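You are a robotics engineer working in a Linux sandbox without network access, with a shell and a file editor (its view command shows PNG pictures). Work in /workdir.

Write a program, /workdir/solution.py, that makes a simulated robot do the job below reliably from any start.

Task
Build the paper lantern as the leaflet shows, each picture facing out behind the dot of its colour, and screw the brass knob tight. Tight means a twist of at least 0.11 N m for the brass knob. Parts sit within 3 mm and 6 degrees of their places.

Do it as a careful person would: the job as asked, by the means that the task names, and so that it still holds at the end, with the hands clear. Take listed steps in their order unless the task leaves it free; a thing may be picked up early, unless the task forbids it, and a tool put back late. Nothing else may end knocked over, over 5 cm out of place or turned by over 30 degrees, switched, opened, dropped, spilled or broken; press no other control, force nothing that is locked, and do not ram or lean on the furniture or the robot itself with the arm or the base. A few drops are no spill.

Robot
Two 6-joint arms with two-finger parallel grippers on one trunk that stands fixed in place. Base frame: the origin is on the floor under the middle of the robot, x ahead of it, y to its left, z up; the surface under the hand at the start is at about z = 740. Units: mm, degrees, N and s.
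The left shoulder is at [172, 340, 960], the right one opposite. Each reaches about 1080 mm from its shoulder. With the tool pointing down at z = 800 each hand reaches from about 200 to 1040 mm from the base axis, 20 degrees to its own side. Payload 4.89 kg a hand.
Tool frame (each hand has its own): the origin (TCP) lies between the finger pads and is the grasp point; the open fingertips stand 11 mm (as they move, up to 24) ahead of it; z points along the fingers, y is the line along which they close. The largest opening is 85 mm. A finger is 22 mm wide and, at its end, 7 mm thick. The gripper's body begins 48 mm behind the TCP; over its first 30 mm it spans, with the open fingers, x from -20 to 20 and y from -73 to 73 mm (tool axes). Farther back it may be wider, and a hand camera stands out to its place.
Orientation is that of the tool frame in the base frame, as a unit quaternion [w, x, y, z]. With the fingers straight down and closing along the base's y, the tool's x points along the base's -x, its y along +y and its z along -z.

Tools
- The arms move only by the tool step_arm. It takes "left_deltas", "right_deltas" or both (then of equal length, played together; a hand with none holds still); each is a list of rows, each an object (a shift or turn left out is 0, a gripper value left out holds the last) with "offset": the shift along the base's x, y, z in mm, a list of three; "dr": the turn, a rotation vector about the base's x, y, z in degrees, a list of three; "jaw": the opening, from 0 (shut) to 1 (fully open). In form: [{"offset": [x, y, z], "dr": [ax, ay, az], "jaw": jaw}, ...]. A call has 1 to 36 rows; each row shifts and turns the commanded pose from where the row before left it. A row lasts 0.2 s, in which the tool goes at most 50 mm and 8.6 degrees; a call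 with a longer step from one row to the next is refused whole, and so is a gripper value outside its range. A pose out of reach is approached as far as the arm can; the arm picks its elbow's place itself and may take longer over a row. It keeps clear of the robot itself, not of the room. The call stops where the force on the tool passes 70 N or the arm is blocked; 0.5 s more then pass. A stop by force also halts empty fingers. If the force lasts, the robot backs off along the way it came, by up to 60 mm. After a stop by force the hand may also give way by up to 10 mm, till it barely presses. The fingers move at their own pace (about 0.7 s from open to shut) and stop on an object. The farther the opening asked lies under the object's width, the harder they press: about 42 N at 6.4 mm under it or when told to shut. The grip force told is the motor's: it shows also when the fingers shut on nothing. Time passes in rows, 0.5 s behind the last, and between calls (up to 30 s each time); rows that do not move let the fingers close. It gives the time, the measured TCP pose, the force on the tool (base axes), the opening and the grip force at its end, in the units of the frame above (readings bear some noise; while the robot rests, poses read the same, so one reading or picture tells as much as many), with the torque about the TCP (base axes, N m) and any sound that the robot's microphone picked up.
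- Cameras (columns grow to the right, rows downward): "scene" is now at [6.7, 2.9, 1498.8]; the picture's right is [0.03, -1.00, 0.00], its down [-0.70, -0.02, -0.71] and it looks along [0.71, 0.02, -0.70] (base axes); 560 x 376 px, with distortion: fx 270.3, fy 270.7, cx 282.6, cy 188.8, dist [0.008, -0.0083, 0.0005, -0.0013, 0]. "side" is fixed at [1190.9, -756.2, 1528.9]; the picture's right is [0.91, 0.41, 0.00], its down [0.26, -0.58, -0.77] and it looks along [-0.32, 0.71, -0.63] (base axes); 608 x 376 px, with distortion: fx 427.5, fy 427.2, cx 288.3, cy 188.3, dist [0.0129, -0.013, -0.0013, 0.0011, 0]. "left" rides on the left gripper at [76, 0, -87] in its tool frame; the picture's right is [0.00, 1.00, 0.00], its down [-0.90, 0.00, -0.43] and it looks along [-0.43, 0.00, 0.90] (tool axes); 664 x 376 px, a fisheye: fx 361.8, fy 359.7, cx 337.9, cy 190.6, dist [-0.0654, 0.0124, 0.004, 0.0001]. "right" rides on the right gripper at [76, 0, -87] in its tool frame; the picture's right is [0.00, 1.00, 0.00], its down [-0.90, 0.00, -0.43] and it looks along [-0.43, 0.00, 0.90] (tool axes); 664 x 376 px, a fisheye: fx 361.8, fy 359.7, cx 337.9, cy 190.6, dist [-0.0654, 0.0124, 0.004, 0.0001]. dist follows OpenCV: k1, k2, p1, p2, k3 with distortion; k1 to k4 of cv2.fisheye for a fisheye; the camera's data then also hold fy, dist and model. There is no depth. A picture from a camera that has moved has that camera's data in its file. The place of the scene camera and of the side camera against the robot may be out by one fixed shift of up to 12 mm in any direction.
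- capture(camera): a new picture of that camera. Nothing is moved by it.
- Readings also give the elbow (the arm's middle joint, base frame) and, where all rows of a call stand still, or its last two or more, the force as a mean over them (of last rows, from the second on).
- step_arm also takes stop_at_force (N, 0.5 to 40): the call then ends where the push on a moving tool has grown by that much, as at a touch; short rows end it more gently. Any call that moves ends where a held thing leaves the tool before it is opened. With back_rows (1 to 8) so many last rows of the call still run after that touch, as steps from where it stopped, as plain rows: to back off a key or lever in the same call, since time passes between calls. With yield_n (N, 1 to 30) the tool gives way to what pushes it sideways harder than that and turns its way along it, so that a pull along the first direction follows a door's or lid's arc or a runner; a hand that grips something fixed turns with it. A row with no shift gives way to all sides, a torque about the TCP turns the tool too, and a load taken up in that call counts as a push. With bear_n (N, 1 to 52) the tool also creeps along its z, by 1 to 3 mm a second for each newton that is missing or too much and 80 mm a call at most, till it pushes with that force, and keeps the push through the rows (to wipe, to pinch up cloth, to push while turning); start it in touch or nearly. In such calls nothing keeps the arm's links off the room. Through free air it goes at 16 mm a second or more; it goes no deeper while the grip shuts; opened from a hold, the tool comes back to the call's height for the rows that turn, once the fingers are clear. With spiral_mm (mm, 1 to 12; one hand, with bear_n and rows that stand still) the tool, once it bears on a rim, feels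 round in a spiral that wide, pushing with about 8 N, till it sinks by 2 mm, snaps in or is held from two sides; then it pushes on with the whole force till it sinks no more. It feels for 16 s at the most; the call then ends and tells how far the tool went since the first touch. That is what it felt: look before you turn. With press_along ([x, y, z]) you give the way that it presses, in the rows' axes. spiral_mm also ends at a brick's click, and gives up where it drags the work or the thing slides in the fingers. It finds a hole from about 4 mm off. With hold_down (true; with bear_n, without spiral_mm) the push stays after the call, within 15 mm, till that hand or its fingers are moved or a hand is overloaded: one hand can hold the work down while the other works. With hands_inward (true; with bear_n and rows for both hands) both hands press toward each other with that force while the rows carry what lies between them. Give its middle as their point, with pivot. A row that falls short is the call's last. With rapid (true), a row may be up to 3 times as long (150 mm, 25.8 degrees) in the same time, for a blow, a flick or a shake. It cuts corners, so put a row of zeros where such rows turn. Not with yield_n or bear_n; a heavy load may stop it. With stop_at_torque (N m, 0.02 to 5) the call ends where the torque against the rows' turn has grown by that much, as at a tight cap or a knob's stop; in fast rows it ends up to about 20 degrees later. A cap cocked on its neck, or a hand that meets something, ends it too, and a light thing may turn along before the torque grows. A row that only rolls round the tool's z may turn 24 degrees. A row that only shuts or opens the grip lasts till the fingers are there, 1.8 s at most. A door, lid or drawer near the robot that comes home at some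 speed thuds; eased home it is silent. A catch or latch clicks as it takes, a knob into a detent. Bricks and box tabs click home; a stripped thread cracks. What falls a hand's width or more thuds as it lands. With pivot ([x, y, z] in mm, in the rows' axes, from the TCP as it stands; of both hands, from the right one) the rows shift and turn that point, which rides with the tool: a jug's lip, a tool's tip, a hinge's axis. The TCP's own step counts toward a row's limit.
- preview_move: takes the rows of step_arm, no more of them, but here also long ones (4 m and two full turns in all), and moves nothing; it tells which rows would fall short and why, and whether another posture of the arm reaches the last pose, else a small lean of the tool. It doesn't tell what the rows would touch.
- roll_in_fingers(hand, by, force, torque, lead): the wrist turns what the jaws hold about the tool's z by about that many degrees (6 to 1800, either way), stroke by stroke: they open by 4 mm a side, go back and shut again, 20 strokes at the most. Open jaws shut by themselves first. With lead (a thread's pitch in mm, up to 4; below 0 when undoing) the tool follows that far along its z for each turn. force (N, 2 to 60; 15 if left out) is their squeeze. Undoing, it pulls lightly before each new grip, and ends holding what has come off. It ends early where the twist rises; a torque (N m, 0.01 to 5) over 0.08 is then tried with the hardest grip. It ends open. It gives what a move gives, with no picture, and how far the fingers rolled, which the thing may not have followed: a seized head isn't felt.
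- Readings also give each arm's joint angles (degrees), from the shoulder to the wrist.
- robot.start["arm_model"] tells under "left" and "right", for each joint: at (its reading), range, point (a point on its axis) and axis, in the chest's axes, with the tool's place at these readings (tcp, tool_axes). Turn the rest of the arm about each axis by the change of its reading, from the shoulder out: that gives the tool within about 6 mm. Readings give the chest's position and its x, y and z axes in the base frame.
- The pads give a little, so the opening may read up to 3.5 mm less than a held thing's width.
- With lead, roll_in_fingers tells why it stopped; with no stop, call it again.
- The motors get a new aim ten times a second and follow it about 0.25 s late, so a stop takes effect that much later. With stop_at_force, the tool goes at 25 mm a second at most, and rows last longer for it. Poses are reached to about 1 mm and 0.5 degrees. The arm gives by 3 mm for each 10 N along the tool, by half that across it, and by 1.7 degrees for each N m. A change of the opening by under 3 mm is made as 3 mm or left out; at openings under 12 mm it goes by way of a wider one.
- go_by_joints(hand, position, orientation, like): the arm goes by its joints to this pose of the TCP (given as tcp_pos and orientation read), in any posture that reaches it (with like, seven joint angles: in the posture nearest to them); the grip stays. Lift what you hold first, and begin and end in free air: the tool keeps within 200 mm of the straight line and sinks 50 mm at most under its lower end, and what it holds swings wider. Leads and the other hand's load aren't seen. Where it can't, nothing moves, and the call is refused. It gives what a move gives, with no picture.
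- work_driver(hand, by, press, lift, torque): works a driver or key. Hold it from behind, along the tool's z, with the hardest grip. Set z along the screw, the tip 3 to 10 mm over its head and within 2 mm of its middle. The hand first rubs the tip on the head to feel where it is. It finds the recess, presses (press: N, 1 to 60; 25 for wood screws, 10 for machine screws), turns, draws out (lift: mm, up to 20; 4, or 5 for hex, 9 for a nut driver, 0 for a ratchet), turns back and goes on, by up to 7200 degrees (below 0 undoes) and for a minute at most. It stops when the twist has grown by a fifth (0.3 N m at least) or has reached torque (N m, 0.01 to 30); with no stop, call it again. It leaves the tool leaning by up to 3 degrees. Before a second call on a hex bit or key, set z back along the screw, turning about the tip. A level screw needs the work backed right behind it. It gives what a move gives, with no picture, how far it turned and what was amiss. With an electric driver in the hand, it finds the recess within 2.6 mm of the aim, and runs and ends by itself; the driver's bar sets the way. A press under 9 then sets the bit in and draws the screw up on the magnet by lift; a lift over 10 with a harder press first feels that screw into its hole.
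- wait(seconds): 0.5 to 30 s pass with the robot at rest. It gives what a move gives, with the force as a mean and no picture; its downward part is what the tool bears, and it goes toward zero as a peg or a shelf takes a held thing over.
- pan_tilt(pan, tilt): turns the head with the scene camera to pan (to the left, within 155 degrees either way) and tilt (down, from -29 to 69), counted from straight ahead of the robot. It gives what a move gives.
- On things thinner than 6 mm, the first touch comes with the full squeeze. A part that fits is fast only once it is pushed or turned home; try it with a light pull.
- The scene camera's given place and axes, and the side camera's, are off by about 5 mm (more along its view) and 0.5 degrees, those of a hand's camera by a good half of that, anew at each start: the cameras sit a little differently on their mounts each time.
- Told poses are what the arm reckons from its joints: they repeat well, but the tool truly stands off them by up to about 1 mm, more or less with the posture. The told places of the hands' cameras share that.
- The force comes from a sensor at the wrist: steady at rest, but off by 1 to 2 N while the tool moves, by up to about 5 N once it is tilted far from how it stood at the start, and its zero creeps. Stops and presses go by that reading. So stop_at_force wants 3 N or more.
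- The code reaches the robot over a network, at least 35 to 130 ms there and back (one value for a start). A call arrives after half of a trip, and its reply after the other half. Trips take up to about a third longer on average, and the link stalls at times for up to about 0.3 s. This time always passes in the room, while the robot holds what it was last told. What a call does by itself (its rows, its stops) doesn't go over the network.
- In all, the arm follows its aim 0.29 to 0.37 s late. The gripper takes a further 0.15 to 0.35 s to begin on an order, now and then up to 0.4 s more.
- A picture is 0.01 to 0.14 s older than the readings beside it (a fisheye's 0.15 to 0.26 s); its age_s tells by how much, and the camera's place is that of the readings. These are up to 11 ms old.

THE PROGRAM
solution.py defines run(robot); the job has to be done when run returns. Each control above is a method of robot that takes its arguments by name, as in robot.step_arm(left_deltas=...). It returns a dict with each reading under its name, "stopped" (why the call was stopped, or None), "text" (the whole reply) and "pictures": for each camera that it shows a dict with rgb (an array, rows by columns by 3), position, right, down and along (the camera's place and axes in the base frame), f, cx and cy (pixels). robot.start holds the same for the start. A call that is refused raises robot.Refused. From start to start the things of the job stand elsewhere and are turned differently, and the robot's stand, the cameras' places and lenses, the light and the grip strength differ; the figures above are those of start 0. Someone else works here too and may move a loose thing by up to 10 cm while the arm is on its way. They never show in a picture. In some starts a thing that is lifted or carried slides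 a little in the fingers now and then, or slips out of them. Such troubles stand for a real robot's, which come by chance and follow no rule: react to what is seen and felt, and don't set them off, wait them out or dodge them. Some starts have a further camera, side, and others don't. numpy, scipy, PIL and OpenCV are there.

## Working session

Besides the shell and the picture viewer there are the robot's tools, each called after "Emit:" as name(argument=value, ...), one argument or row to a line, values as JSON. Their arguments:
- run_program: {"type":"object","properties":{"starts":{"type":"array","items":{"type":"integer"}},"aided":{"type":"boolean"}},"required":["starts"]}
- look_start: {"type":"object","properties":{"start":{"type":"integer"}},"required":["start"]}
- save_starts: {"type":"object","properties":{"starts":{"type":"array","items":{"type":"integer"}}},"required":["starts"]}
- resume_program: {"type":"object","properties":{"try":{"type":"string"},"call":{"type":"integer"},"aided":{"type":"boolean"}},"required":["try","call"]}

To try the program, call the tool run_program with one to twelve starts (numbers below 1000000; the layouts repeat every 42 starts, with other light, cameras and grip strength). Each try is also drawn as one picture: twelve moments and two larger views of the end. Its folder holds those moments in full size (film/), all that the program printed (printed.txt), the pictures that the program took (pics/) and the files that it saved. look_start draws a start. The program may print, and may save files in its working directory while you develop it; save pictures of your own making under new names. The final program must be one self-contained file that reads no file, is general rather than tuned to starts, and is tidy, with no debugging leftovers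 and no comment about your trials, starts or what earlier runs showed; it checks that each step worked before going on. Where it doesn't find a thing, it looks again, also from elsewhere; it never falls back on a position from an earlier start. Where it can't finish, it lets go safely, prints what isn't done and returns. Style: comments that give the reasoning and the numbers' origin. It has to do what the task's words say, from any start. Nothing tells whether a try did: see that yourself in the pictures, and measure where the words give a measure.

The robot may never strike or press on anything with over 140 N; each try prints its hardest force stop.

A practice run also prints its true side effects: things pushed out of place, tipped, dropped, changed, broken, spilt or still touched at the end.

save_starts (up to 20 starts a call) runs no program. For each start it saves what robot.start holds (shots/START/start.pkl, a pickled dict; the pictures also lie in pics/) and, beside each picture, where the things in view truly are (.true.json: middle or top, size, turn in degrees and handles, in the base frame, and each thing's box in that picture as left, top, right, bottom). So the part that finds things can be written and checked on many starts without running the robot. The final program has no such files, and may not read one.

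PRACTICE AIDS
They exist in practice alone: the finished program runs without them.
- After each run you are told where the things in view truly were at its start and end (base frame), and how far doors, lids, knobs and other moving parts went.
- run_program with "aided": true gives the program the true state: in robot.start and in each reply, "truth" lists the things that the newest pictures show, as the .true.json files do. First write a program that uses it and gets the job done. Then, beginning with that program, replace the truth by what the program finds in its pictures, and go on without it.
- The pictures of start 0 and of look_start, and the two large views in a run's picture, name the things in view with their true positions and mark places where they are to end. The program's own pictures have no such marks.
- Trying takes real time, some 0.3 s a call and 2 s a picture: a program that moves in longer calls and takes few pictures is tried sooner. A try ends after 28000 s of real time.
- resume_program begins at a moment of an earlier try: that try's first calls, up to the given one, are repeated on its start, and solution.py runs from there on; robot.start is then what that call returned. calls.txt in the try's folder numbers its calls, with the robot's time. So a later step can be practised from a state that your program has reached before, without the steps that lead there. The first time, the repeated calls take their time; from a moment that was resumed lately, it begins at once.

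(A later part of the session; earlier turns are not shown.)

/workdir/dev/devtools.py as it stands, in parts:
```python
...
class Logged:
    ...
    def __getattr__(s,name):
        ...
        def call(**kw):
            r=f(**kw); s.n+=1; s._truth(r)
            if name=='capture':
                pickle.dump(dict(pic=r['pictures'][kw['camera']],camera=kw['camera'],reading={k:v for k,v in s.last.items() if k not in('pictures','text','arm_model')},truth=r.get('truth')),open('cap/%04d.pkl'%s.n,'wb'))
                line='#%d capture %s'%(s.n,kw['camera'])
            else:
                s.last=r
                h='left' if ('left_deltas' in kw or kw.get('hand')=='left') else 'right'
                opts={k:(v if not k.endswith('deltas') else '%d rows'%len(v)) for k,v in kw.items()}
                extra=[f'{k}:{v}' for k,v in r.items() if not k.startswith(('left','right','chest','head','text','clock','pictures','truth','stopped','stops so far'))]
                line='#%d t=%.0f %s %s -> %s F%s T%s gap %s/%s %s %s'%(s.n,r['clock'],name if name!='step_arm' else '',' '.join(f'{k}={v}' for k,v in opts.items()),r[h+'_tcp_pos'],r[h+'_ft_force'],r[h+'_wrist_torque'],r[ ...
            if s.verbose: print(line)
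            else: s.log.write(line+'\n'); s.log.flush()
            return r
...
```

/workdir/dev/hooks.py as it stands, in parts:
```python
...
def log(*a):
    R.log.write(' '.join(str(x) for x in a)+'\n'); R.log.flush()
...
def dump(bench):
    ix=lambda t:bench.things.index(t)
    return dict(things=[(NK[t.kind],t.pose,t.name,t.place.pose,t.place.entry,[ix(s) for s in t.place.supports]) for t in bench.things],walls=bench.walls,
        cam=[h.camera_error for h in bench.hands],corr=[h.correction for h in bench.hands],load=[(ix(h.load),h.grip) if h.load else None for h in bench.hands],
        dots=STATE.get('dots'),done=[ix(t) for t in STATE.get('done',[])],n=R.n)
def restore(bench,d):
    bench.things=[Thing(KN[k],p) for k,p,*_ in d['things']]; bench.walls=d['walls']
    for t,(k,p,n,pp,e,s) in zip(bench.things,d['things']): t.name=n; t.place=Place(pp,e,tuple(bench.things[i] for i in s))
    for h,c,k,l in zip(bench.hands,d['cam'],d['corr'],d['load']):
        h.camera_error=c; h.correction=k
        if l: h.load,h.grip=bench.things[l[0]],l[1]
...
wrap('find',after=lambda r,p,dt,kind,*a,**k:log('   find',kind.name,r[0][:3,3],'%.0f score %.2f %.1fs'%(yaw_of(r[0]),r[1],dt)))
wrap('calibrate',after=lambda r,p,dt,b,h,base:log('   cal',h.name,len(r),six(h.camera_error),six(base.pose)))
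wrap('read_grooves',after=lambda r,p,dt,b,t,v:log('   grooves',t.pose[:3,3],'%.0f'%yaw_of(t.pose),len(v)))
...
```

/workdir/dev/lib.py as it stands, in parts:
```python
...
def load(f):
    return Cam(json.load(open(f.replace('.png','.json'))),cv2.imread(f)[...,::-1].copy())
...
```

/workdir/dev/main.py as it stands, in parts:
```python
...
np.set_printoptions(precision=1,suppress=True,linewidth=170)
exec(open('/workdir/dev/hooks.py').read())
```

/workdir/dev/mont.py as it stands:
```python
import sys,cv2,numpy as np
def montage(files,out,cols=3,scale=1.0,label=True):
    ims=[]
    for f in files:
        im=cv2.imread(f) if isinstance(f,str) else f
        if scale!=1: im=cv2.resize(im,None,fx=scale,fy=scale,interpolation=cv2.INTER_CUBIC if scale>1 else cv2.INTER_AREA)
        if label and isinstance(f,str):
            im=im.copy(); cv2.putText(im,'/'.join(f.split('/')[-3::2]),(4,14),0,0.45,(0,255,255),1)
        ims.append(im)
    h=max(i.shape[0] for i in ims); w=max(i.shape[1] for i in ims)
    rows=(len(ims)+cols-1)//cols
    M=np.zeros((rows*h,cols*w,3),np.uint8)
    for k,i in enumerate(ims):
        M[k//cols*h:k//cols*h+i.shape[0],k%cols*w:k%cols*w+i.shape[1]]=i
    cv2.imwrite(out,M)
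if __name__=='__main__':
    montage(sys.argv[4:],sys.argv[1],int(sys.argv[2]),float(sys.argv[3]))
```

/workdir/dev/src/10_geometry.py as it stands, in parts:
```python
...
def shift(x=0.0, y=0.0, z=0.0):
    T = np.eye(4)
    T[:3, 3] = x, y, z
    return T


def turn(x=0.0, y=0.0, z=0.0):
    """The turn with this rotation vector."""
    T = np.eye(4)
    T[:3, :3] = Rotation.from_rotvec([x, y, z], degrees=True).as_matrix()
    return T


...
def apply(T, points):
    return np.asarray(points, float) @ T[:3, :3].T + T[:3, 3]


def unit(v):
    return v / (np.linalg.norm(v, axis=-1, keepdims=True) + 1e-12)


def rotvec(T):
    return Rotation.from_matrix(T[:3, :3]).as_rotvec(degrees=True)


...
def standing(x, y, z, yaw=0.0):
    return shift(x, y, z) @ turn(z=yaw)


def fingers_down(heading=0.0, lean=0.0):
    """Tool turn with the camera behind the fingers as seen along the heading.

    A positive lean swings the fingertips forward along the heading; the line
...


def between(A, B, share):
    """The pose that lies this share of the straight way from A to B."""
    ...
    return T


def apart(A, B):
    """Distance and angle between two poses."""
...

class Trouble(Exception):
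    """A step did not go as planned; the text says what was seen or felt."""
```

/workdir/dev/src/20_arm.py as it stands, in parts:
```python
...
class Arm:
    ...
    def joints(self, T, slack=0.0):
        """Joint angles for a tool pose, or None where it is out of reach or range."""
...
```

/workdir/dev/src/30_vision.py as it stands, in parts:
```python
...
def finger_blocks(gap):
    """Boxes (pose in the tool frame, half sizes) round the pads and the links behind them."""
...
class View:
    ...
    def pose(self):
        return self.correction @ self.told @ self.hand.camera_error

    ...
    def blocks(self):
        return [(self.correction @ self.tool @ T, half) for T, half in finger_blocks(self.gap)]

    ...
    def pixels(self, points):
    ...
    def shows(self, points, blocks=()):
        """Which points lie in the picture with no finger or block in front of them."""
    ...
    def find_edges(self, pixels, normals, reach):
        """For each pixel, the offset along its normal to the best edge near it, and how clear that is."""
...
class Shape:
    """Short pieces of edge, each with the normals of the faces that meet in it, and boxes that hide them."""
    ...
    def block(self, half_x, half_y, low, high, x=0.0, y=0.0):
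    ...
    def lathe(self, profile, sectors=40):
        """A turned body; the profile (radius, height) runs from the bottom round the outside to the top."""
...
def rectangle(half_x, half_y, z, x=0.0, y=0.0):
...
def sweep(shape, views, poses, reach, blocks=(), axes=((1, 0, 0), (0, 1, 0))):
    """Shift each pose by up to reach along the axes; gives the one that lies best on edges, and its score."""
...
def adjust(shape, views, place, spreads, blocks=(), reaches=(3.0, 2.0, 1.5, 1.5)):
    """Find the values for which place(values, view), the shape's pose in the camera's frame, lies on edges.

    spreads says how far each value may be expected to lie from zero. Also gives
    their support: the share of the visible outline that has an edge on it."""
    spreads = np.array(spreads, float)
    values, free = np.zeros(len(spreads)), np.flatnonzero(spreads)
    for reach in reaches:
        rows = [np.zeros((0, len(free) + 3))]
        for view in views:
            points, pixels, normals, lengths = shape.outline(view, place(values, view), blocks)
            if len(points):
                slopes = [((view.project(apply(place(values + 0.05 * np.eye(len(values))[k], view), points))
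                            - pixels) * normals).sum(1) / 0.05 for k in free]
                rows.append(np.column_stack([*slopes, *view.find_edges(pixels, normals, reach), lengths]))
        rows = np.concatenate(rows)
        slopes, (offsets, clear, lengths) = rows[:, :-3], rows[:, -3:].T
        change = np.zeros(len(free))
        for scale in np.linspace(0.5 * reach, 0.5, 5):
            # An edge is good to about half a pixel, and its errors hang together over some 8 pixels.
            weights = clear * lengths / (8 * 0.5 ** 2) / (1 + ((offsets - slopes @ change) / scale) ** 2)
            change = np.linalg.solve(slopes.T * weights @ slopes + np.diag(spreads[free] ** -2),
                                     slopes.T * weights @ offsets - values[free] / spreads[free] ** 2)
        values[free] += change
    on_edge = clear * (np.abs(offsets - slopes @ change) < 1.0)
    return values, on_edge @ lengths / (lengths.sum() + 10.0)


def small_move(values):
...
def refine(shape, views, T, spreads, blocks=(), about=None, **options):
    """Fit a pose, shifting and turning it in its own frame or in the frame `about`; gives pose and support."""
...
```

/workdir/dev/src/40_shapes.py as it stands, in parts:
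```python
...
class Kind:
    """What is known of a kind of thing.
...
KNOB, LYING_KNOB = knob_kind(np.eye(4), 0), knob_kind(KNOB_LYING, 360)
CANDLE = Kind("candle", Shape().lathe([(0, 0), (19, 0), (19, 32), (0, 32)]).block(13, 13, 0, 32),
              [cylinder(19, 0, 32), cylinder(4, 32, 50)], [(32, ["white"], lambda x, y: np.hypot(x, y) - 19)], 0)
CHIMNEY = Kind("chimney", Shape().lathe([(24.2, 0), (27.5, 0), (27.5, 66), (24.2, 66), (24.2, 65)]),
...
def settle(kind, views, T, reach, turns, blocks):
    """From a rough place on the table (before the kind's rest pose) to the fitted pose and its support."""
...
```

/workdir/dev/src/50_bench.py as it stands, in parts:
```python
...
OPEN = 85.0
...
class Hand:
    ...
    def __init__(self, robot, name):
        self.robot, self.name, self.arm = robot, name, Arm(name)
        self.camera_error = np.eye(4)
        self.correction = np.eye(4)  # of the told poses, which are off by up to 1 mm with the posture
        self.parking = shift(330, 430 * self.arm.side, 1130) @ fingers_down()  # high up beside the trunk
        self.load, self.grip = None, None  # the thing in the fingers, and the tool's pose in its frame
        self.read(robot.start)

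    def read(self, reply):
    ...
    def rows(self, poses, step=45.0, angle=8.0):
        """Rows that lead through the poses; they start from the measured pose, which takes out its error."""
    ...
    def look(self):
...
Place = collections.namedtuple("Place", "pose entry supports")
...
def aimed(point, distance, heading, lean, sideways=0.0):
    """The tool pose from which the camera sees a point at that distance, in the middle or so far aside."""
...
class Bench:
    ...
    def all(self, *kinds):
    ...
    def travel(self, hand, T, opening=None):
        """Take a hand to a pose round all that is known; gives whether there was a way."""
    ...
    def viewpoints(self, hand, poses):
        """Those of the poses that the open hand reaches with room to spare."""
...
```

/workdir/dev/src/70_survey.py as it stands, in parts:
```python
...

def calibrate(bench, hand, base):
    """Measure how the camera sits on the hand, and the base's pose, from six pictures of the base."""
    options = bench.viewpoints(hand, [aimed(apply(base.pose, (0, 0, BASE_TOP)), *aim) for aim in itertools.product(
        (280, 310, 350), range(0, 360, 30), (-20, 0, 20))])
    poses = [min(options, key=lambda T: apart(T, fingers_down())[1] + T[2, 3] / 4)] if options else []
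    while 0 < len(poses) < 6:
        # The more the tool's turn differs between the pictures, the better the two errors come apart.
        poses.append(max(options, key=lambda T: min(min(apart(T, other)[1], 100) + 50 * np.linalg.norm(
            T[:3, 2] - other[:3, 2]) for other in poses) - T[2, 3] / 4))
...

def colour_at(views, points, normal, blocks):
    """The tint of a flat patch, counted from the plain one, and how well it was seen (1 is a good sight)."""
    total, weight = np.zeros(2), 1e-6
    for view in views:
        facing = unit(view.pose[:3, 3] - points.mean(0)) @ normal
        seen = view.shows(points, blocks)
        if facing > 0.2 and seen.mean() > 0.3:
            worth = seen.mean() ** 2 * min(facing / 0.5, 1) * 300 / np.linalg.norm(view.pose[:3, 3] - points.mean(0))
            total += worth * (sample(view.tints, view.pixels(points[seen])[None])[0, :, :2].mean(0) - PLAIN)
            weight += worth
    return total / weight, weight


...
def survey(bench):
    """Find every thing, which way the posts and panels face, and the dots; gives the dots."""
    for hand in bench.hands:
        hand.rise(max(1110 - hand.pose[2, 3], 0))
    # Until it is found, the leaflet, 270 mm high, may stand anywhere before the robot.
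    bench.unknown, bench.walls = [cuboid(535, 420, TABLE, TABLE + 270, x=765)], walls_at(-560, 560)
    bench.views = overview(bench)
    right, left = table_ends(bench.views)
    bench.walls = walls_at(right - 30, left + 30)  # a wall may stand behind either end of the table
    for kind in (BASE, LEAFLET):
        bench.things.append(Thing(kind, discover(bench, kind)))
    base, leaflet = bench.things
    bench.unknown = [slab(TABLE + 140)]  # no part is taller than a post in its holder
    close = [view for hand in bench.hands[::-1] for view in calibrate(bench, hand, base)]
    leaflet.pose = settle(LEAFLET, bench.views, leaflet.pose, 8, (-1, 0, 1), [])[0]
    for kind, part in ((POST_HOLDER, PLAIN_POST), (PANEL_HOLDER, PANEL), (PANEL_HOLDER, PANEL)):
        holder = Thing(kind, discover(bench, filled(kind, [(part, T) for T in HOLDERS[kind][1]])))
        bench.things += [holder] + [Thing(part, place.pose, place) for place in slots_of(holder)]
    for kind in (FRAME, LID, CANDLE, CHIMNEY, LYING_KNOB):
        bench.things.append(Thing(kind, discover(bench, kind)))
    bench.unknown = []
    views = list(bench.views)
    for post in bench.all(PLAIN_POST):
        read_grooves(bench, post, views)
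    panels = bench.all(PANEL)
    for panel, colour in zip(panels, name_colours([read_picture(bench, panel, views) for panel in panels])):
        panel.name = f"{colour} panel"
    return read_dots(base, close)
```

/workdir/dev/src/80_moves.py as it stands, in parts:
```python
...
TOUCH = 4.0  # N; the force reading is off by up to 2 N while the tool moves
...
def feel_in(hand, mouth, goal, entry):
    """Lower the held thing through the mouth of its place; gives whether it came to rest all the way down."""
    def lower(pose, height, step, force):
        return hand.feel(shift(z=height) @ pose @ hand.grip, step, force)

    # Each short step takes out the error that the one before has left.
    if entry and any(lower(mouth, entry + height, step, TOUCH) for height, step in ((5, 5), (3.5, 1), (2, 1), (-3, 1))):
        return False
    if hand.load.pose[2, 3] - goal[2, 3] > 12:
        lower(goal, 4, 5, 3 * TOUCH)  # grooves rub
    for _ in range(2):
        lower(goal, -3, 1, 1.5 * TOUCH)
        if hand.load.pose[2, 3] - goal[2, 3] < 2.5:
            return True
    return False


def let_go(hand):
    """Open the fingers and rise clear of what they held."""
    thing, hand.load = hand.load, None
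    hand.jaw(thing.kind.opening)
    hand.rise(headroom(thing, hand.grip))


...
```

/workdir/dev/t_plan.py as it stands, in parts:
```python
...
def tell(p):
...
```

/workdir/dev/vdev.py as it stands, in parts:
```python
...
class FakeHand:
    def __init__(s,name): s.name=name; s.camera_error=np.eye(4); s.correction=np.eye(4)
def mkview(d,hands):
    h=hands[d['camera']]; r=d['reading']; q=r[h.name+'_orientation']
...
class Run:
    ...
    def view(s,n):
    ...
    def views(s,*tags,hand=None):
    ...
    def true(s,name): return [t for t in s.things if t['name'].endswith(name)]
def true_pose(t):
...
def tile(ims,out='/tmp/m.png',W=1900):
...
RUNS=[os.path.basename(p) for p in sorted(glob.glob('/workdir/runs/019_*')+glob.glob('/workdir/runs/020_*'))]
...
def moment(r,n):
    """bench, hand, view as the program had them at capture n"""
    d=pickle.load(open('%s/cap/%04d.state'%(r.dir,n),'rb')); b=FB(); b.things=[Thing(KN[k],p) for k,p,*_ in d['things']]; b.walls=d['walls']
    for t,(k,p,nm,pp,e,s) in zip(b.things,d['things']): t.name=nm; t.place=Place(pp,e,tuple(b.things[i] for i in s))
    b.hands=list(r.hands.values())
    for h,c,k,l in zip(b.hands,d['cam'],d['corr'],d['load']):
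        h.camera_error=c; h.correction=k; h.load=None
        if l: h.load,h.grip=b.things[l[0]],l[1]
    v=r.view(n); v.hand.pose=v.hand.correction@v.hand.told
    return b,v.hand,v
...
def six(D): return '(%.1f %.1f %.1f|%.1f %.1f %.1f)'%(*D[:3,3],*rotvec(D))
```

```bash
cd /workdir/dev; python3 - <<'E'
p='/workdir/dev/src/30_vision.py'; s=open(p).read()
s=s.replace('''        rows = [np.zeros((0, len(free) + 3))]
''','''        rows = [np.zeros((0, len(free) + 4))]
''')
s=s.replace('''                rows.append(np.column_stack([*slopes, *view.find_edges(pixels, normals, reach), lengths]))
''','''                # An edge is good to 0.3 pixels and a shape to 0.2 mm. These errors run along whole
                # edges, so a long outline tells no more than some 20 single measurements.
                distances = np.linalg.norm(apply(place(values, view), points), axis=1)
                worth = 20 * lengths / (lengths.sum() + 200) / (0.3 ** 2 + (0.2 * view.focal[0] / distances) ** 2)
                rows.append(np.column_stack([*slopes, *view.find_edges(pixels, normals, reach), lengths, worth]))
''')
s=s.replace("slopes, (offsets, clear, lengths) = rows[:, :-3], rows[:, -3:].T","slopes, (offsets, clear, lengths, worth) = rows[:, :-4], rows[:, -4:].T")
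s=s.replace('''            # An edge is good to about half a pixel, and its errors hang together over some 8 pixels.
            weights = clear * lengths / (8 * 0.5 ** 2) / (1 +''','''            weights = clear * worth / (1 +''')
open(p,'w').write(s)
E
cat > /tmp/t4.py <<'E'
exec(open('/workdir/dev/vdev.py').read())
S=BASE.shape
def fit(v,B):
    ray=unit(B[:3,3]-v.pose[:3,3]); T,sc=sweep(S,[v],[shift(*d*ray)@B@turn(z=a) for a in(-1.5,0,1.5) for d in (-8,-4,0,4,8)],14)
    for k in range(2): T,su=refine(S,[v],T,[5,5,5,2,2,2],reaches=(4,3,2,1.5))
    return inv(v.told)@T,su
def solve(vs,B):
    def res(x): 
        D=[inv(B@small_move(x[6:]))@v.told@small_move(x[:6])@v.M for v in vs]
        return np.r_[np.ravel([np.r_[d[:3,3]/0.7,rotvec(d)/[.25,.25,.1]/(np.linalg.norm(v.M[:3,3])/300)**2] for d,v in zip(D,vs)]),x/[4,4,4,.4,.4,.4,20,20,1,.1,.1,10]]
    o=optimize.least_squares(res,np.zeros(12),loss='soft_l1'); return o.x,np.sqrt(np.diag(np.linalg.inv(o.jac.T@o.jac))),np.sqrt(np.mean(o.fun**2))
r=Run('021_start1'); B=standing(750,-50,740,0)
sets=[(r,B,[r.view(n) for n in a],[r.view(n) for n in b]) for a,b in (((22,24,26,28,30,32),(14,16,18,20)),((35,37,39,41,43,45),(5,7,9,11)))]
for name in RUNS[:5]:
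    r=Run(name)
    for h in r.hands.values():
        print('old',name,six(h.camera_error)); h.camera_error=np.eye(4); sets.append((r,true_pose(r.true('base')[0]),r.views('calib',hand=h.name),r.views('survey',hand=h.name)))
for r,B,a,b in sets:
    for v in a+b: v.M,v.su=fit(v,B)
    b=[v for v in b if v.su>0.6 and v.shows(apply(B,rectangle(66,66,18))).all()]
    for vs in (a,a+b):
        x,sd,rms=solve(vs,B); print(r.name,a[0].hand.name[0],len(vs),x[:6],x[6:],'sd',sd[:6],'%.2f'%rms)
E
python3 /tmp/t4.py; python3 - <<'E'
exec(open('/workdir/dev/vdev.py').read())
r=Run('021_start1'); ims=[]
for n in (66,76):
    b,h,v=moment(r,n); ims.append(cv2.resize(v.rgb[160:320,270:420,::-1].astype(np.uint8),None,fx=5,fy=5,interpolation=cv2.INTER_CUBIC))
tile(ims)
E
```

```text
old 019_start100 (-0.7 -1.6 4.0|-0.1 -0.0 0.5)
old 019_start100 (-0.7 -0.7 1.7|-0.2 0.0 -0.0)
old 019_start166 (-2.7 -0.3 3.3|-0.1 -0.1 0.1)
old 019_start166 (-1.3 -0.1 4.6|-0.5 -0.0 0.4)
old 019_start77 (3.1 -0.9 2.0|-0.4 0.1 -0.2)
old 019_start77 (1.9 -2.3 -5.8|-0.3 0.4 -0.2)
old 019_start94 (-0.5 1.6 4.4|-0.1 -0.1 0.2)
old 019_start94 (-0.8 -1.7 -0.0|0.2 0.3 -0.5)
old 020_start126 (-1.9 0.0 -3.2|-0.2 0.2 -0.0)
old 020_start126 (-0.1 -3.8 -2.8|-0.4 -0.1 -0.2)
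021_start1 r 6 [-1.54 -2.23 -5.79 -0.18 -0.11  0.26] [ 0.17 -1.06  0.31  0.05  0.02  0.02] sd [0.81 0.71 0.73 0.11 0.14 0.28] 0.45
021_start1 r 9 [-1.41 -2.17 -5.59 -0.2  -0.11  0.36] [ 0.02 -1.29  0.45  0.05  0.03 -0.07] sd [0.56 0.71 0.79 0.1  0.08 0.12] 0.84
021_start1 l 6 [-2.12  1.7  -1.09 -0.37  0.08  0.02] [ 0.45  0.96  0.52  0.18 -0.03  0.04] sd [0.89 0.77 0.75 0.12 0.16 0.26] 0.73
021_start1 l 8 [-1.71  1.85 -1.27 -0.38 -0.04 -0.09] [ 0.31  1.14  0.64  0.19 -0.03  0.07] sd [0.65 0.76 0.79 0.11 0.1  0.1 ] 0.93
019_start100 l 6 [-1.04 -1.62  4.14 -0.08  0.09  0.26] [ 1.24 -0.73  0.27 -0.02 -0.21 -0.03] sd [0.41 0.45 0.69 0.08 0.08 0.18] 0.91
019_start100 l 8 [-1.09 -1.52  4.02 -0.08  0.08  0.18] [ 1.37 -0.71  0.34 -0.02 -0.2   0.04] sd [0.36 0.44 0.68 0.07 0.05 0.08] 0.89
019_start100 r 6 [-0.16 -0.33  1.99 -0.14 -0.14  0.26] [-0.29 -0.06 -0.01  0.01 -0.12 -0.09] sd [0.37 0.44 0.56 0.07 0.06 0.13] 0.68
019_start100 r 9 [-0.   -0.3   2.16 -0.13 -0.15  0.29] [-0.4  -0.02  0.12  0.01 -0.11 -0.12] sd [0.35 0.45 0.57 0.06 0.05 0.08] 0.75
019_start166 l 6 [-2.62 -0.11  3.39 -0.05 -0.14  0.1 ] [-0.1   0.07  0.13  0.07 -0.18 -0.02] sd [0.4  0.48 0.9  0.07 0.07 0.18] 0.59
019_start166 l 7 [-2.46 -0.3   3.59 -0.06 -0.16  0.14] [-0.34  0.03 -0.16  0.05 -0.19 -0.06] sd [0.38 0.47 0.9  0.07 0.05 0.09] 0.79
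019_start166 r 6 [-1.93  0.    4.82 -0.5   0.13  0.15] [ 0.08 -0.03  0.3  -0.01 -0.07 -0.15] sd [0.36 0.44 0.64 0.07 0.06 0.12] 0.53
019_start166 r 7 [-1.93  0.01  4.81 -0.5   0.16  0.1 ] [-0.01 -0.04  0.32 -0.01 -0.06 -0.1 ] sd [0.37 0.43 0.64 0.06 0.06 0.12] 0.54
019_start77 l 6 [ 3.15 -0.94  2.82 -0.34  0.12 -0.01] [-1.16 -0.67  0.56 -0.01 -0.1   0.09] sd [0.39 0.52 0.99 0.06 0.07 0.18] 0.55
019_start77 l 7 [ 3.37 -1.02  2.83 -0.34  0.06  0.11] [-1.22 -0.73  0.42 -0.05 -0.11 -0.03] sd [0.36 0.47 0.86 0.06 0.05 0.09] 0.66
019_start77 r 6 [ 2.15 -2.17 -5.43 -0.21  0.29 -0.09] [-0.22 -0.06 -0.07  0.02 -0.03  0.02] sd [0.39 0.52 0.9  0.07 0.07 0.17] 0.52
019_start77 r 7 [ 2.15 -2.1  -5.63 -0.23  0.3  -0.1 ] [-0.38 -0.02  0.09  0.02 -0.03  0.03] sd [0.39 0.51 0.84 0.07 0.06 0.14] 0.51
019_start94 l 6 [-0.62  2.05  4.53 -0.01 -0.08  0.18] [-0.31  0.02  0.1   0.02 -0.02  0.06] sd [0.36 0.45 0.55 0.09 0.06 0.17] 0.85
019_start94 l 7 [-0.46  2.12  4.52  0.02 -0.1   0.26] [-0.22  0.03  0.05  0.04 -0.02 -0.02] sd [0.34 0.44 0.55 0.08 0.05 0.09] 0.83
019_start94 r 6 [-0.27 -1.45 -0.1   0.26  0.14 -0.01] [-0.21  0.21  0.09 -0.   -0.04  0.02] sd [0.36 0.43 0.59 0.06 0.05 0.11] 0.53
019_start94 r 7 [-0.4  -1.42 -0.19  0.27  0.17 -0.04] [-0.27  0.22  0.03 -0.   -0.04  0.05] sd [0.33 0.43 0.58 0.07 0.05 0.08] 0.62
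020_start126 l 6 [-1.7   0.18 -3.12 -0.15  0.11  0.01] [ 0.19  0.34 -0.23  0.1  -0.08  0.06] sd [0.36 0.44 0.63 0.06 0.06 0.12] 0.51
020_start126 l 7 [-1.48  0.1  -3.15 -0.14  0.08  0.07] [ 0.05  0.27 -0.35  0.1  -0.08 -0.  ] sd [0.35 0.45 0.65 0.06 0.05 0.09] 0.85
020_start126 r 6 [-0.01 -3.58 -2.67 -0.36 -0.08 -0.12] [-0.52 -0.14 -0.06  0.04 -0.06 -0.07] sd [0.38 0.51 0.63 0.06 0.07 0.13] 0.72
020_start126 r 7 [-0.27 -3.77 -2.57 -0.36 -0.04 -0.21] [-0.38 -0.21 -0.34  0.03 -0.06  0.02] sd [0.38 0.51 0.65 0.06 0.06 0.1 ] 0.91
```

View /tmp/m.png

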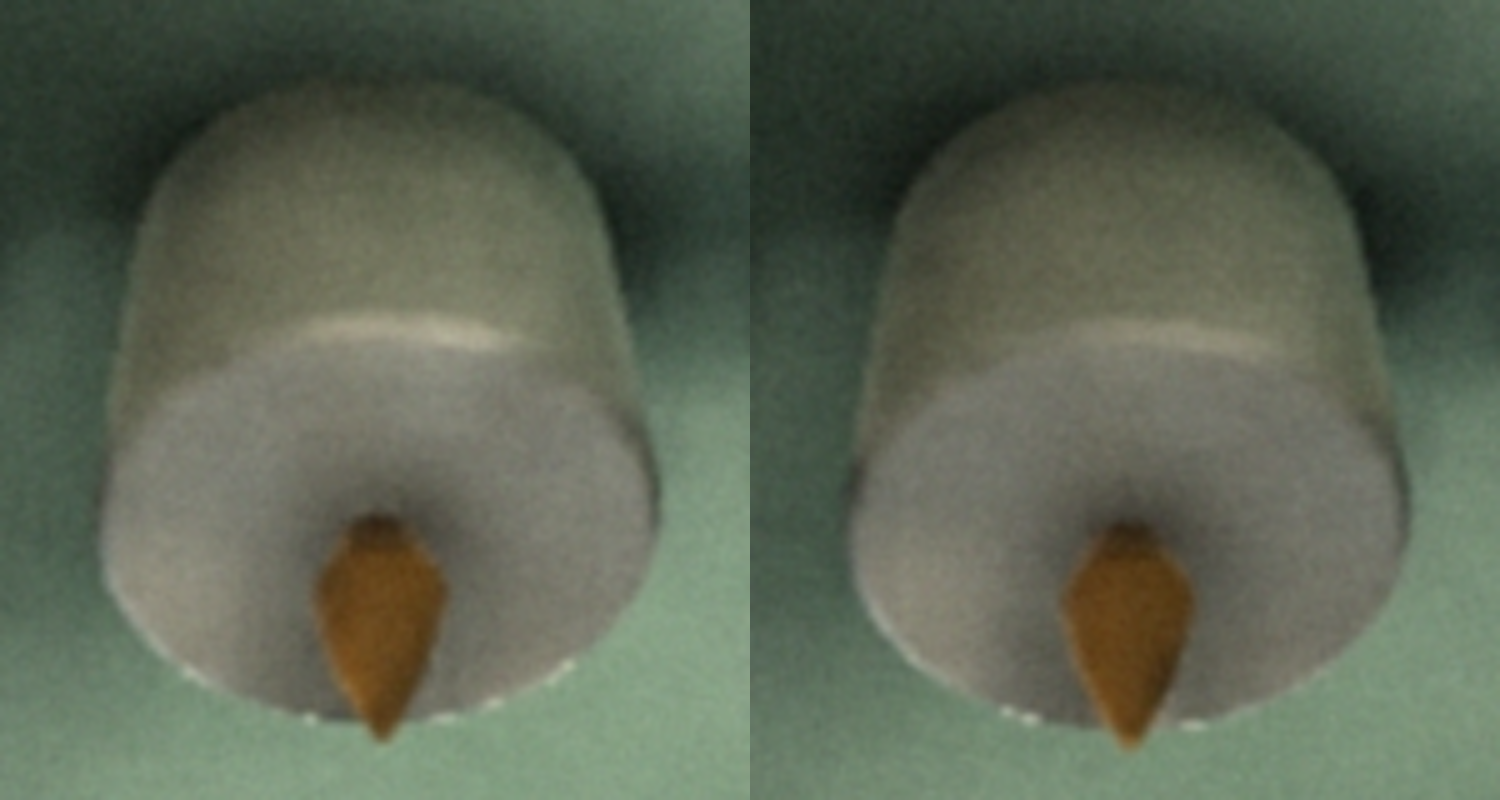

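```bash
cd /workdir/dev; python3 - <<'E'
p='/workdir/dev/src/30_vision.py'; s=open(p).read()
a=s.index('                # An edge is good to 0.3'); b=s.index('        rows = np.concatenate(rows)')
s=s[:a]+'''                # An edge is good to 0.45 pixels, and closer than 200 mm the shapes' own errors show.
                # Such errors run along whole edges: a long outline tells no more than 20 single points.
                slack = max(1.0, 200 / np.median(np.linalg.norm(apply(place(values, view), points), axis=1)))
                offsets, clear = view.find_edges(pixels, normals, reach * slack)
                worth = 20 * lengths / (lengths.sum() + 200) / 0.45 ** 2
                rows.append(np.column_stack([*np.divide([*slopes, offsets], slack), clear, lengths, worth]))
'''+s[b:]
s=s.replace("return self.correction @ self.told @ self.hand.camera_error","return self.correction @ self.hand.arm_error @ self.told @ self.hand.camera_error")
s=s.replace("return [(self.correction @ self.tool @ T, half) for T, half in finger_blocks(self.gap)]","tool = self.correction @ self.hand.arm_error @ self.tool\n        return [(tool @ T, half) for T, half in finger_blocks(self.gap)]")
open(p,'w').write(s)
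p='/workdir/dev/src/50_bench.py'; s=open(p).read()
s=s.replace('''        self.camera_error = np.eye(4)
        self.correction = np.eye(4)  # of the told poses, which are off by up to 1 mm with the posture
''','''        # The told poses are off: the camera's on its mount, the arm's as a whole, and with its posture.
        self.camera_error, self.arm_error, self.correction = np.eye(4), np.eye(4), np.eye(4)
''').replace("return self.correction @ self.told","return self.correction @ self.arm_error @ self.told")
open(p,'w').write(s)
p='/workdir/dev/src/70_survey.py'; s=open(p).read()
a=s.index('def calibrate'); b=s.index('def colour_at')
s=s[:a]+'''def circle_base(bench, hand, base):
    """Five pictures of the base. The more the tool's turn differs between them, the more they tell."""
    options = bench.viewpoints(hand, [aimed(apply(base.pose, (0, 0, BASE_TOP)), *aim) for aim in itertools.product(
        (280, 310, 350), range(0, 360, 30), (-20, 0, 20))])
    poses = [min(options, key=lambda T: apart(T, fingers_down())[1] + T[2, 3] / 4)] if options else []
    while 0 < len(poses) < 5:
        poses.append(max(options, key=lambda T: min(min(apart(T, other)[1], 100) + 50 * np.linalg.norm(
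            T[:3, 2] - other[:3, 2]) for other in poses) - T[2, 3] / 4))
    return [hand.look() for T in sorted(poses, key=lambda T: hand.arm.joints(T)[5]) if bench.travel(hand, T, OPEN)]


def calibrate(hand, base, views):
    """Measure how the camera sits on the hand from its pictures of the base; gives the base's pose for this arm."""
    sights = []
    for view in views:
        if view.hand is hand and view.shows(apply(base.pose, rectangle(66, 66, BASE_TOP))).all():
            ray = unit(base.pose[:3, 3] - view.pose[:3, 3])
            pose, _ = sweep(BASE.shape, [view], [shift(*depth * ray) @ base.pose @ turn(z=a) for a in range(-4, 5, 2)
                                                 for depth in range(-8, 9, 4)], 14)
            for _ in range(2):
                pose, support = refine(BASE.shape, [view], pose, [5, 5, 5, 2, 2, 2], reaches=(4, 3, 2, 1.5))
            if support > 0.6:
                sights.append((view.told, inv(view.pose) @ pose))
    if len(sights) < 4:
        raise Trouble(f"the {hand.name} camera does not get a good sight of the base")

    def misfits(values):
        """Six values move the camera and six the base. Each misfit is divided by what may be expected of it."""
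        rows = [values / [4, 4, 4, 0.4, 0.4, 0.4, 20, 20, 1, 0.1, 0.1, 10]]
        for told, seen in sights:
            error = inv(base.pose @ small_move(values[6:])) @ told @ small_move(values[:6]) @ seen
            rows += [error[:3, 3] / 0.7, rotvec(error) / [0.25, 0.25, 0.1] / (np.linalg.norm(seen[:3, 3]) / 300) ** 2]
        return np.concatenate(rows)

    values = optimize.least_squares(misfits, np.zeros(12), loss="soft_l1").x
    hand.camera_error = small_move(values[:6])
    return base.pose @ shift(*values[6:9]) @ turn(z=values[11])


'''+s[b:]
s=s.replace('''    close = [view for hand in bench.hands[::-1] for view in calibrate(bench, hand, base)]
''','''    close = [view for hand in bench.hands[::-1] for view in circle_base(bench, hand, base)]
    poses = [calibrate(hand, base, close + bench.views) for hand in bench.hands]
    base.pose = between(*poses, 0.5)
    base.pose[2, 3] = TABLE
    base.place = Place(base.pose, 0.0, ())
    for hand, pose in zip(bench.hands, poses):
        hand.arm_error = shift(*(base.pose - pose)[:3, 3])
''')
open(p,'w').write(s)
p='/workdir/dev/hooks.py'; s=open(p).read()
s=s.replace("lambda r,p,dt,b,h,base:log('   cal',h.name,len(r),six(h.camera_error),six(base.pose))","lambda r,p,dt,h,base,v:log('   cal',h.name,six(h.camera_error),six(r))")
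s=s.replace("corr=[h.correction for h in bench.hands]","corr=[h.correction for h in bench.hands],arm=[h.arm_error for h in bench.hands]")
s=s.replace("    for h,c,k,l in zip(bench.hands,d['cam'],d['corr'],d['load']):\n        h.camera_error=c;","    for h,c,k,l,a in zip(bench.hands,d['cam'],d['corr'],d['load'],d['arm']):\n        h.arm_error=a; h.camera_error=c;")
open(p,'w').write(s)
p='/workdir/dev/vdev.py'; s=open(p).read()
s=s.replace("s.correction=np.eye(4)\n","s.correction=np.eye(4); s.arm_error=np.eye(4)\n")
s=s.replace("    for h,c,k,l in zip(b.hands,d['cam'],d['corr'],d['load']):\n        h.camera_error=c;","    for h,c,k,l,a in zip(b.hands,d['cam'],d['corr'],d['load'],d.get('arm',[np.eye(4)]*2)):\n        h.arm_error=a; h.camera_error=c;")
s=s.replace("v.hand.pose=v.hand.correction@v.hand.told","v.hand.pose=v.hand.correction@v.hand.arm_error@v.hand.told")
open(p,'w').write(s)
E
cat dims.py | head -40; cat > /tmp/t5.py <<'E'
exec(open('/workdir/dev/vdev.py').read())
items=[]
for name in RUNS:
    r=Run(name); t=r.true('candle')[0]
    vs=r.views('battery')
    if vs: items.append((vs,true_pose(t)))
r=Run('021_start1'); r.hands['left'].camera_error=small_move([-1.71,1.85,-1.27,-.38,-.04,-.09])
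items.append(([r.view(63),r.view(66)],standing(641.3,-156,740))); items.append(([r.view(73),r.view(76)],standing(641.3,-156,740)))
def ev(sh):
    return np.array([settle(Kind('c',sh,CANDLE.solids,period=0),vs,T,5,(0,),[])[1] for vs,T in items])
print('old',ev(CANDLE.shape))
for R_ in (18.8,19,19.2):
  for H in (31.5,32,32.5):
    for c in (1,1.5):
        sh=Shape().lathe([(0,0),(R_,0),(R_,H-c),(R_-0.3*c,H-0.3*c),(R_-c,H),(0,H)]).block(13,13,0,H); e=ev(sh); print(R_,H,c,'%.3f'%e.mean(),e[-2:])
E
python3 /tmp/t5.py
```

```text
exec(open('/workdir/dev/vdev.py').read())
from scipy.spatial import cKDTree
def fit_dims(build,dims,groups,iters=3,reach=2.0,intr=False,minsup=0.3):
    """groups: list of dict(views,place(values,view),spreads,blocks)"""
    names=list(dims); p=np.array([dims[k] for k in names],float)
    for it in range(iters):
        S=build(**dict(zip(names,p))); alts=[build(**dict(zip(names,p+0.002*np.eye(len(p))[k]))) for k in range(len(p))]
        tree=cKDTree(S.pieces[:,0]); ng=len(p)+(5 if intr else 0); Hs=np.eye(ng)*0.3; gs=np.zeros(ng); sups=[]; rms=[]
        for g in groups:
            sp=np.array(g['spreads'],float); free=np.flatnonzero(sp); bl=g.get('blocks',())
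            x,su,n=adjust(S,g['views'],g['place'],sp,bl); sups.append(su); g['x']=x; g['su']=su
            if su<minsup: continue
            R=[]
            for v in g['views']:
                T=g['place'](x,v); P,px,nr,ln=S.outline(v,T,bl)
                if not len(P): continue
                idx=tree.query(P)[1]; d=lambda q,h:((q-px)*nr).sum(1)/h
                cols=[d(v.project(apply(g['place'](x+0.05*np.eye(len(x))[k],v),P)),0.05) for k in free]
                cols+=[d(v.project(apply(T,a.pieces[idx,0])),0.002) if len(a.pieces)==len(S.pieces) else 0*ln for a in alts]
                if intr:
                    e=(px-v.centre); r2=((e/v.focal)**2).sum(1)
                    cols+=[e[:,0]*nr[:,0]/362,e[:,1]*nr[:,1]/362,nr[:,0],nr[:,1],(e*nr).sum(1)*r2/100]
                R.append(np.column_stack([*cols,*v.find_edges(px,nr,reach),ln]))
            R=np.concatenate(R); J=R[:,:-3]; off,cl,ln=R[:,-3:].T; w=cl*ln/2/(1+(off/0.8)**2); rms.append(np.median(np.abs(off[cl>0.5])))
            A=J.T*w@J; b=J.T*w@off; n=len(free); A[:n,:n]+=np.diag(sp[free]**-2); b[:n]-=x[free]/sp[free]**2
            K=np.linalg.solve(A[:n,:n],A[:n,n:]); Hs+=A[n:,n:]-A[n:,:n]@K; gs+=b[n:]-K.T@b[:n]
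        d=np.linalg.solve(Hs,gs); p+=1.3*d[:len(p)]
        print(' '.join('%s=%.2f'%kv for kv in zip(names,p)),d[len(p):] if intr else '','sup %.2f min %.2f medres %.2f'%(np.mean(sups),min(sups),np.mean(rms)))
    print('   sd',np.sqrt(np.diag(np.linalg.inv(Hs))))
    return build(**dict(zip(names,p)))
def groups_for(k,maxd=330,spreads=(.6,.6,.4,.1,.1,.4),runs=None,minviews=None):
    G=[]
    for name in runs or RUNS:
        r=Run(name); ts=r.true(k)
        if k in('chimney','candle','lid','frame','knob') and len(ts)!=1: continue
        others=[t for t in r.things if not t['name'].endswith(k)]
        bl=[(standing(*t['centre'],t['yaw']),np.array(t['size'])/2) for t in others if 'knob' not in t['name'] and 'frame' not in t['name']]
        for v in r.views('survey','calib','side','*'+k):
            for t in ts:
                T=true_pose(t)
old [0.9  0.93 0.85 0.86 0.87 0.86 0.83 0.92 0.91 0.91 0.92 0.72 0.77]
18.8 31.5 1 0.621 [0.49 0.59]
18.8 31.5 1.5 0.541 [0.46 0.54]
18.8 32 1 0.754 [0.59 0.63]
18.8 32 1.5 0.638 [0.54 0.6 ]
18.8 32.5 1 0.834 [0.68 0.69]
18.8 32.5 1.5 0.761 [0.62 0.65]
19 31.5 1 0.863 [0.69 0.63]
19 31.5 1.5 0.757 [0.59 0.56]
19 32 1 0.898 [0.74 0.76]
19 32 1.5 0.870 [0.72 0.64]
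19 32.5 1 0.906 [0.74 0.87]
19 32.5 1.5 0.901 [0.75 0.79]
19.2 31.5 1 0.912 [0.78 0.87]
19.2 31.5 1.5 0.906 [0.72 0.82]
19.2 32 1 0.909 [0.78 0.88]
19.2 32 1.5 0.911 [0.79 0.85]
19.2 32.5 1 0.894 [0.77 0.88]
19.2 32.5 1.5 0.906 [0.75 0.88]
```

```bash
cd /workdir/dev; python3 - <<'E'
p='/workdir/dev/src/40_shapes.py'; s=open(p).read()
s=s.replace('''CANDLE = Kind("candle", Shape().lathe([(0, 0), (19, 0), (19, 32), (0, 32)]).block(13, 13, 0, 32),
              [cylinder''','''CANDLE = Kind("candle", Shape().lathe([(0, 0), (19.1, 0), (19.1, 31), (18.8, 31.7), (18.1, 32), (0, 32)])
              .block(13, 13, 0, 32),
              [cylinder''')
open(p,'w').write(s)
p='/workdir/dev/src/80_moves.py'; s=open(p).read()
a=s.index('    # Each short step takes out'); b=s.index('def let_go')
s=s[:a]+'''    def height():
        return hand.load.pose[2, 3] - goal[2, 3]

    doubt = min(2.5, entry / 2) or 2.5  # of the height, which rests on the measured grip
    # Each short step takes out the error that the one before has left.
    if any(lower(mouth, *stage, TOUCH) for stage in ((entry + 4, 5), (entry + 2, 1), (max(entry - 8, -3), 1))):
        if entry and height() > entry - doubt:
            return False
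    if height() > 15:
        lower(goal, 4, 5, 3 * TOUCH)  # grooves rub
    for _ in range(2):
        if height() > 1 or apart(hand.load.pose, goal)[0] > 1.5:
            lower(goal, -3, 1, 1.5 * TOUCH)
    return height() < doubt


'''+s[b:]
open(p,'w').write(s)
p='/workdir/dev/devtools.py'; s=open(p).read()
s=s.replace("r['stopped'] or ''","(r['stopped'] or '').replace('the force on the tool changed by as much as was asked','TOUCH').split('; the commanded')[0]")
open(p,'w').write(s)
E
```

```text
(no output)
```

Emit:
run_program(
  starts=[1,52],
  aided=true,
)

```text
start 1: the program ran to its end; ended at 1031 s after 470 calls; force stops 0; side effects: none; picture: runs/022_start1/film.png
truly, at the start (base frame, mm): battery candle middle [641.0, -157.0, 765.0], turned 63.0 degrees; frosted glass chimney middle [563.0, 135.0, 773.0], turned -43.0 degrees; grooved post middle [629.0, 368.0, 812.0], turned 79.0 degrees; grooved post middle [579.0, 377.0, 812.0], turned -11.0 degrees; grooved post middle [530.0, 387.0, 812.0], turned -101.0 degrees; grooved post middle [481.0, 396.0, 812.0], turned -11.0 degrees; yellow ginkgo panel middle [720.0, -416.0, 800.0], turned 87.0 degrees; red maple panel middle [622.0, -387.0, 800.0], turned 88.0 degrees; green bamboo panel middle [714.0, -524.0, 800.0], turned 87.0 degrees; purple violet panel middle [626.0, -279.0, 800.0], turned 88.0 degrees; top frame middle [784.0, -239.0, 745.0], turned -8.0 degrees; lantern lid middle [877.0, 287.0, 757.0], turned 98.0 degrees; brass knob middle [773.0, 138.0, 751.0], turned -155.0 degrees; panel holder middle [624.0, -333.0, 754.0], turned 88.0 degrees; leaflet middle [401.0, -86.0, 873.0], turned 90.0 degrees; post holder middle [555.0, 382.0, 749.0],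 turned 79.0 degrees
truly, at the end (base frame, mm): battery candle middle [473.0, 172.0, 765.0], turned 131.0 degrees; frosted glass chimney middle [751.0, -50.0, 791.0], turned -63.0 degrees; grooved post middle [798.0, -98.0, 812.0], turned 89.0 degrees; grooved post middle [702.0, -98.0, 812.0], turned 0.0 degrees; grooved post middle [798.0, -2.0, 812.0], turned 179.0 degrees; grooved post middle [702.0, -2.0, 812.0], turned -90.0 degrees; yellow ginkgo panel middle [798.0, -51.0, 812.0], turned 89.0 degrees; red maple panel middle [750.0, -2.0, 812.0], turned 179.0 degrees; green bamboo panel middle [702.0, -49.0, 812.0], turned -91.0 degrees; purple violet panel middle [750.0, -98.0, 812.0], turned -1.0 degrees; top frame middle [750.0, -50.0, 873.0], turned -1.0 degrees; lantern lid middle [750.0, -50.0, 889.0], turned 89.0 degrees; brass knob middle [750.0, -50.0, 914.0], turned -119.0 degrees; post holder middle [555.0, 382.0, 749.0], turned 79.0 degrees
Trying again: the chimney does not go in.
The lantern is built and its knob is tight.
calls 470 clock 1031 real 2136 cpu 41

start 52: the program ran to its end; ended at 946 s after 403 calls; force stops 0; side effects: none; picture: runs/022_start52/film.png
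truly, at the start (base frame, mm): battery candle middle [746.0, -130.0, 765.0], turned -69.0 degrees; frosted glass chimney middle [626.0, -234.0, 773.0], turned 86.0 degrees; grooved post middle [669.0, -475.0, 812.0], turned -70.0 degrees; grooved post middle [716.0, -458.0, 812.0], turned -160.0 degrees; grooved post middle [763.0, -442.0, 812.0], turned 110.0 degrees; grooved post middle [810.0, -425.0, 812.0], turned -160.0 degrees; yellow ginkgo panel middle [627.0, 370.0, 800.0], turned -69.0 degrees; red maple panel middle [806.0, 370.0, 800.0], turned -92.0 degrees; green bamboo panel middle [589.0, 471.0, 800.0], turned -69.0 degrees; purple violet panel middle [802.0, 262.0, 800.0], turned -92.0 degrees; top frame middle [496.0, 177.0, 745.0], turned -117.0 degrees; lantern lid middle [454.0, 11.0, 757.0], turned -23.0 degrees; brass knob middle [756.0, 38.0, 751.0], turned 112.0 degrees; post holder middle [739.0, -450.0, 749.0], turned -70.0 degrees; iron lantern base middle [650.0, 0.0, 753.0], turned -90.0 degrees; panel holder middle [608.0, 420.0, 754.0], turned -69.0 degrees
truly, at the end (base frame, mm): battery candle middle [650.0, 0.0, 783.0], turned -70.0 degrees; frosted glass chimney middle [651.0, 0.0, 791.0], turned 107.0 degrees; grooved post middle [602.0, 48.0, 812.0], turned -91.0 degrees; grooved post middle [602.0, -48.0, 812.0], turned -1.0 degrees; grooved post middle [698.0, -48.0, 812.0], turned 89.0 degrees; grooved post middle [698.0, 48.0, 812.0], turned 180.0 degrees; yellow ginkgo panel middle [602.0, 1.0, 812.0], turned -91.0 degrees; red maple panel middle [650.0, -48.0, 812.0], turned -1.0 degrees; green bamboo panel middle [698.0, 0.0, 812.0], turned 89.0 degrees; purple violet panel middle [650.0, 48.0, 812.0], turned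 179.0 degrees; top frame middle [650.0, 0.0, 873.0], turned -91.0 degrees; lantern lid middle [650.0, 0.0, 889.0], turned -2.0 degrees; brass knob middle [650.0, 0.0, 914.0], turned 49.0 degrees
The lantern is built and its knob is tight.
calls 403 clock 946 real 2067 cpu 39
```

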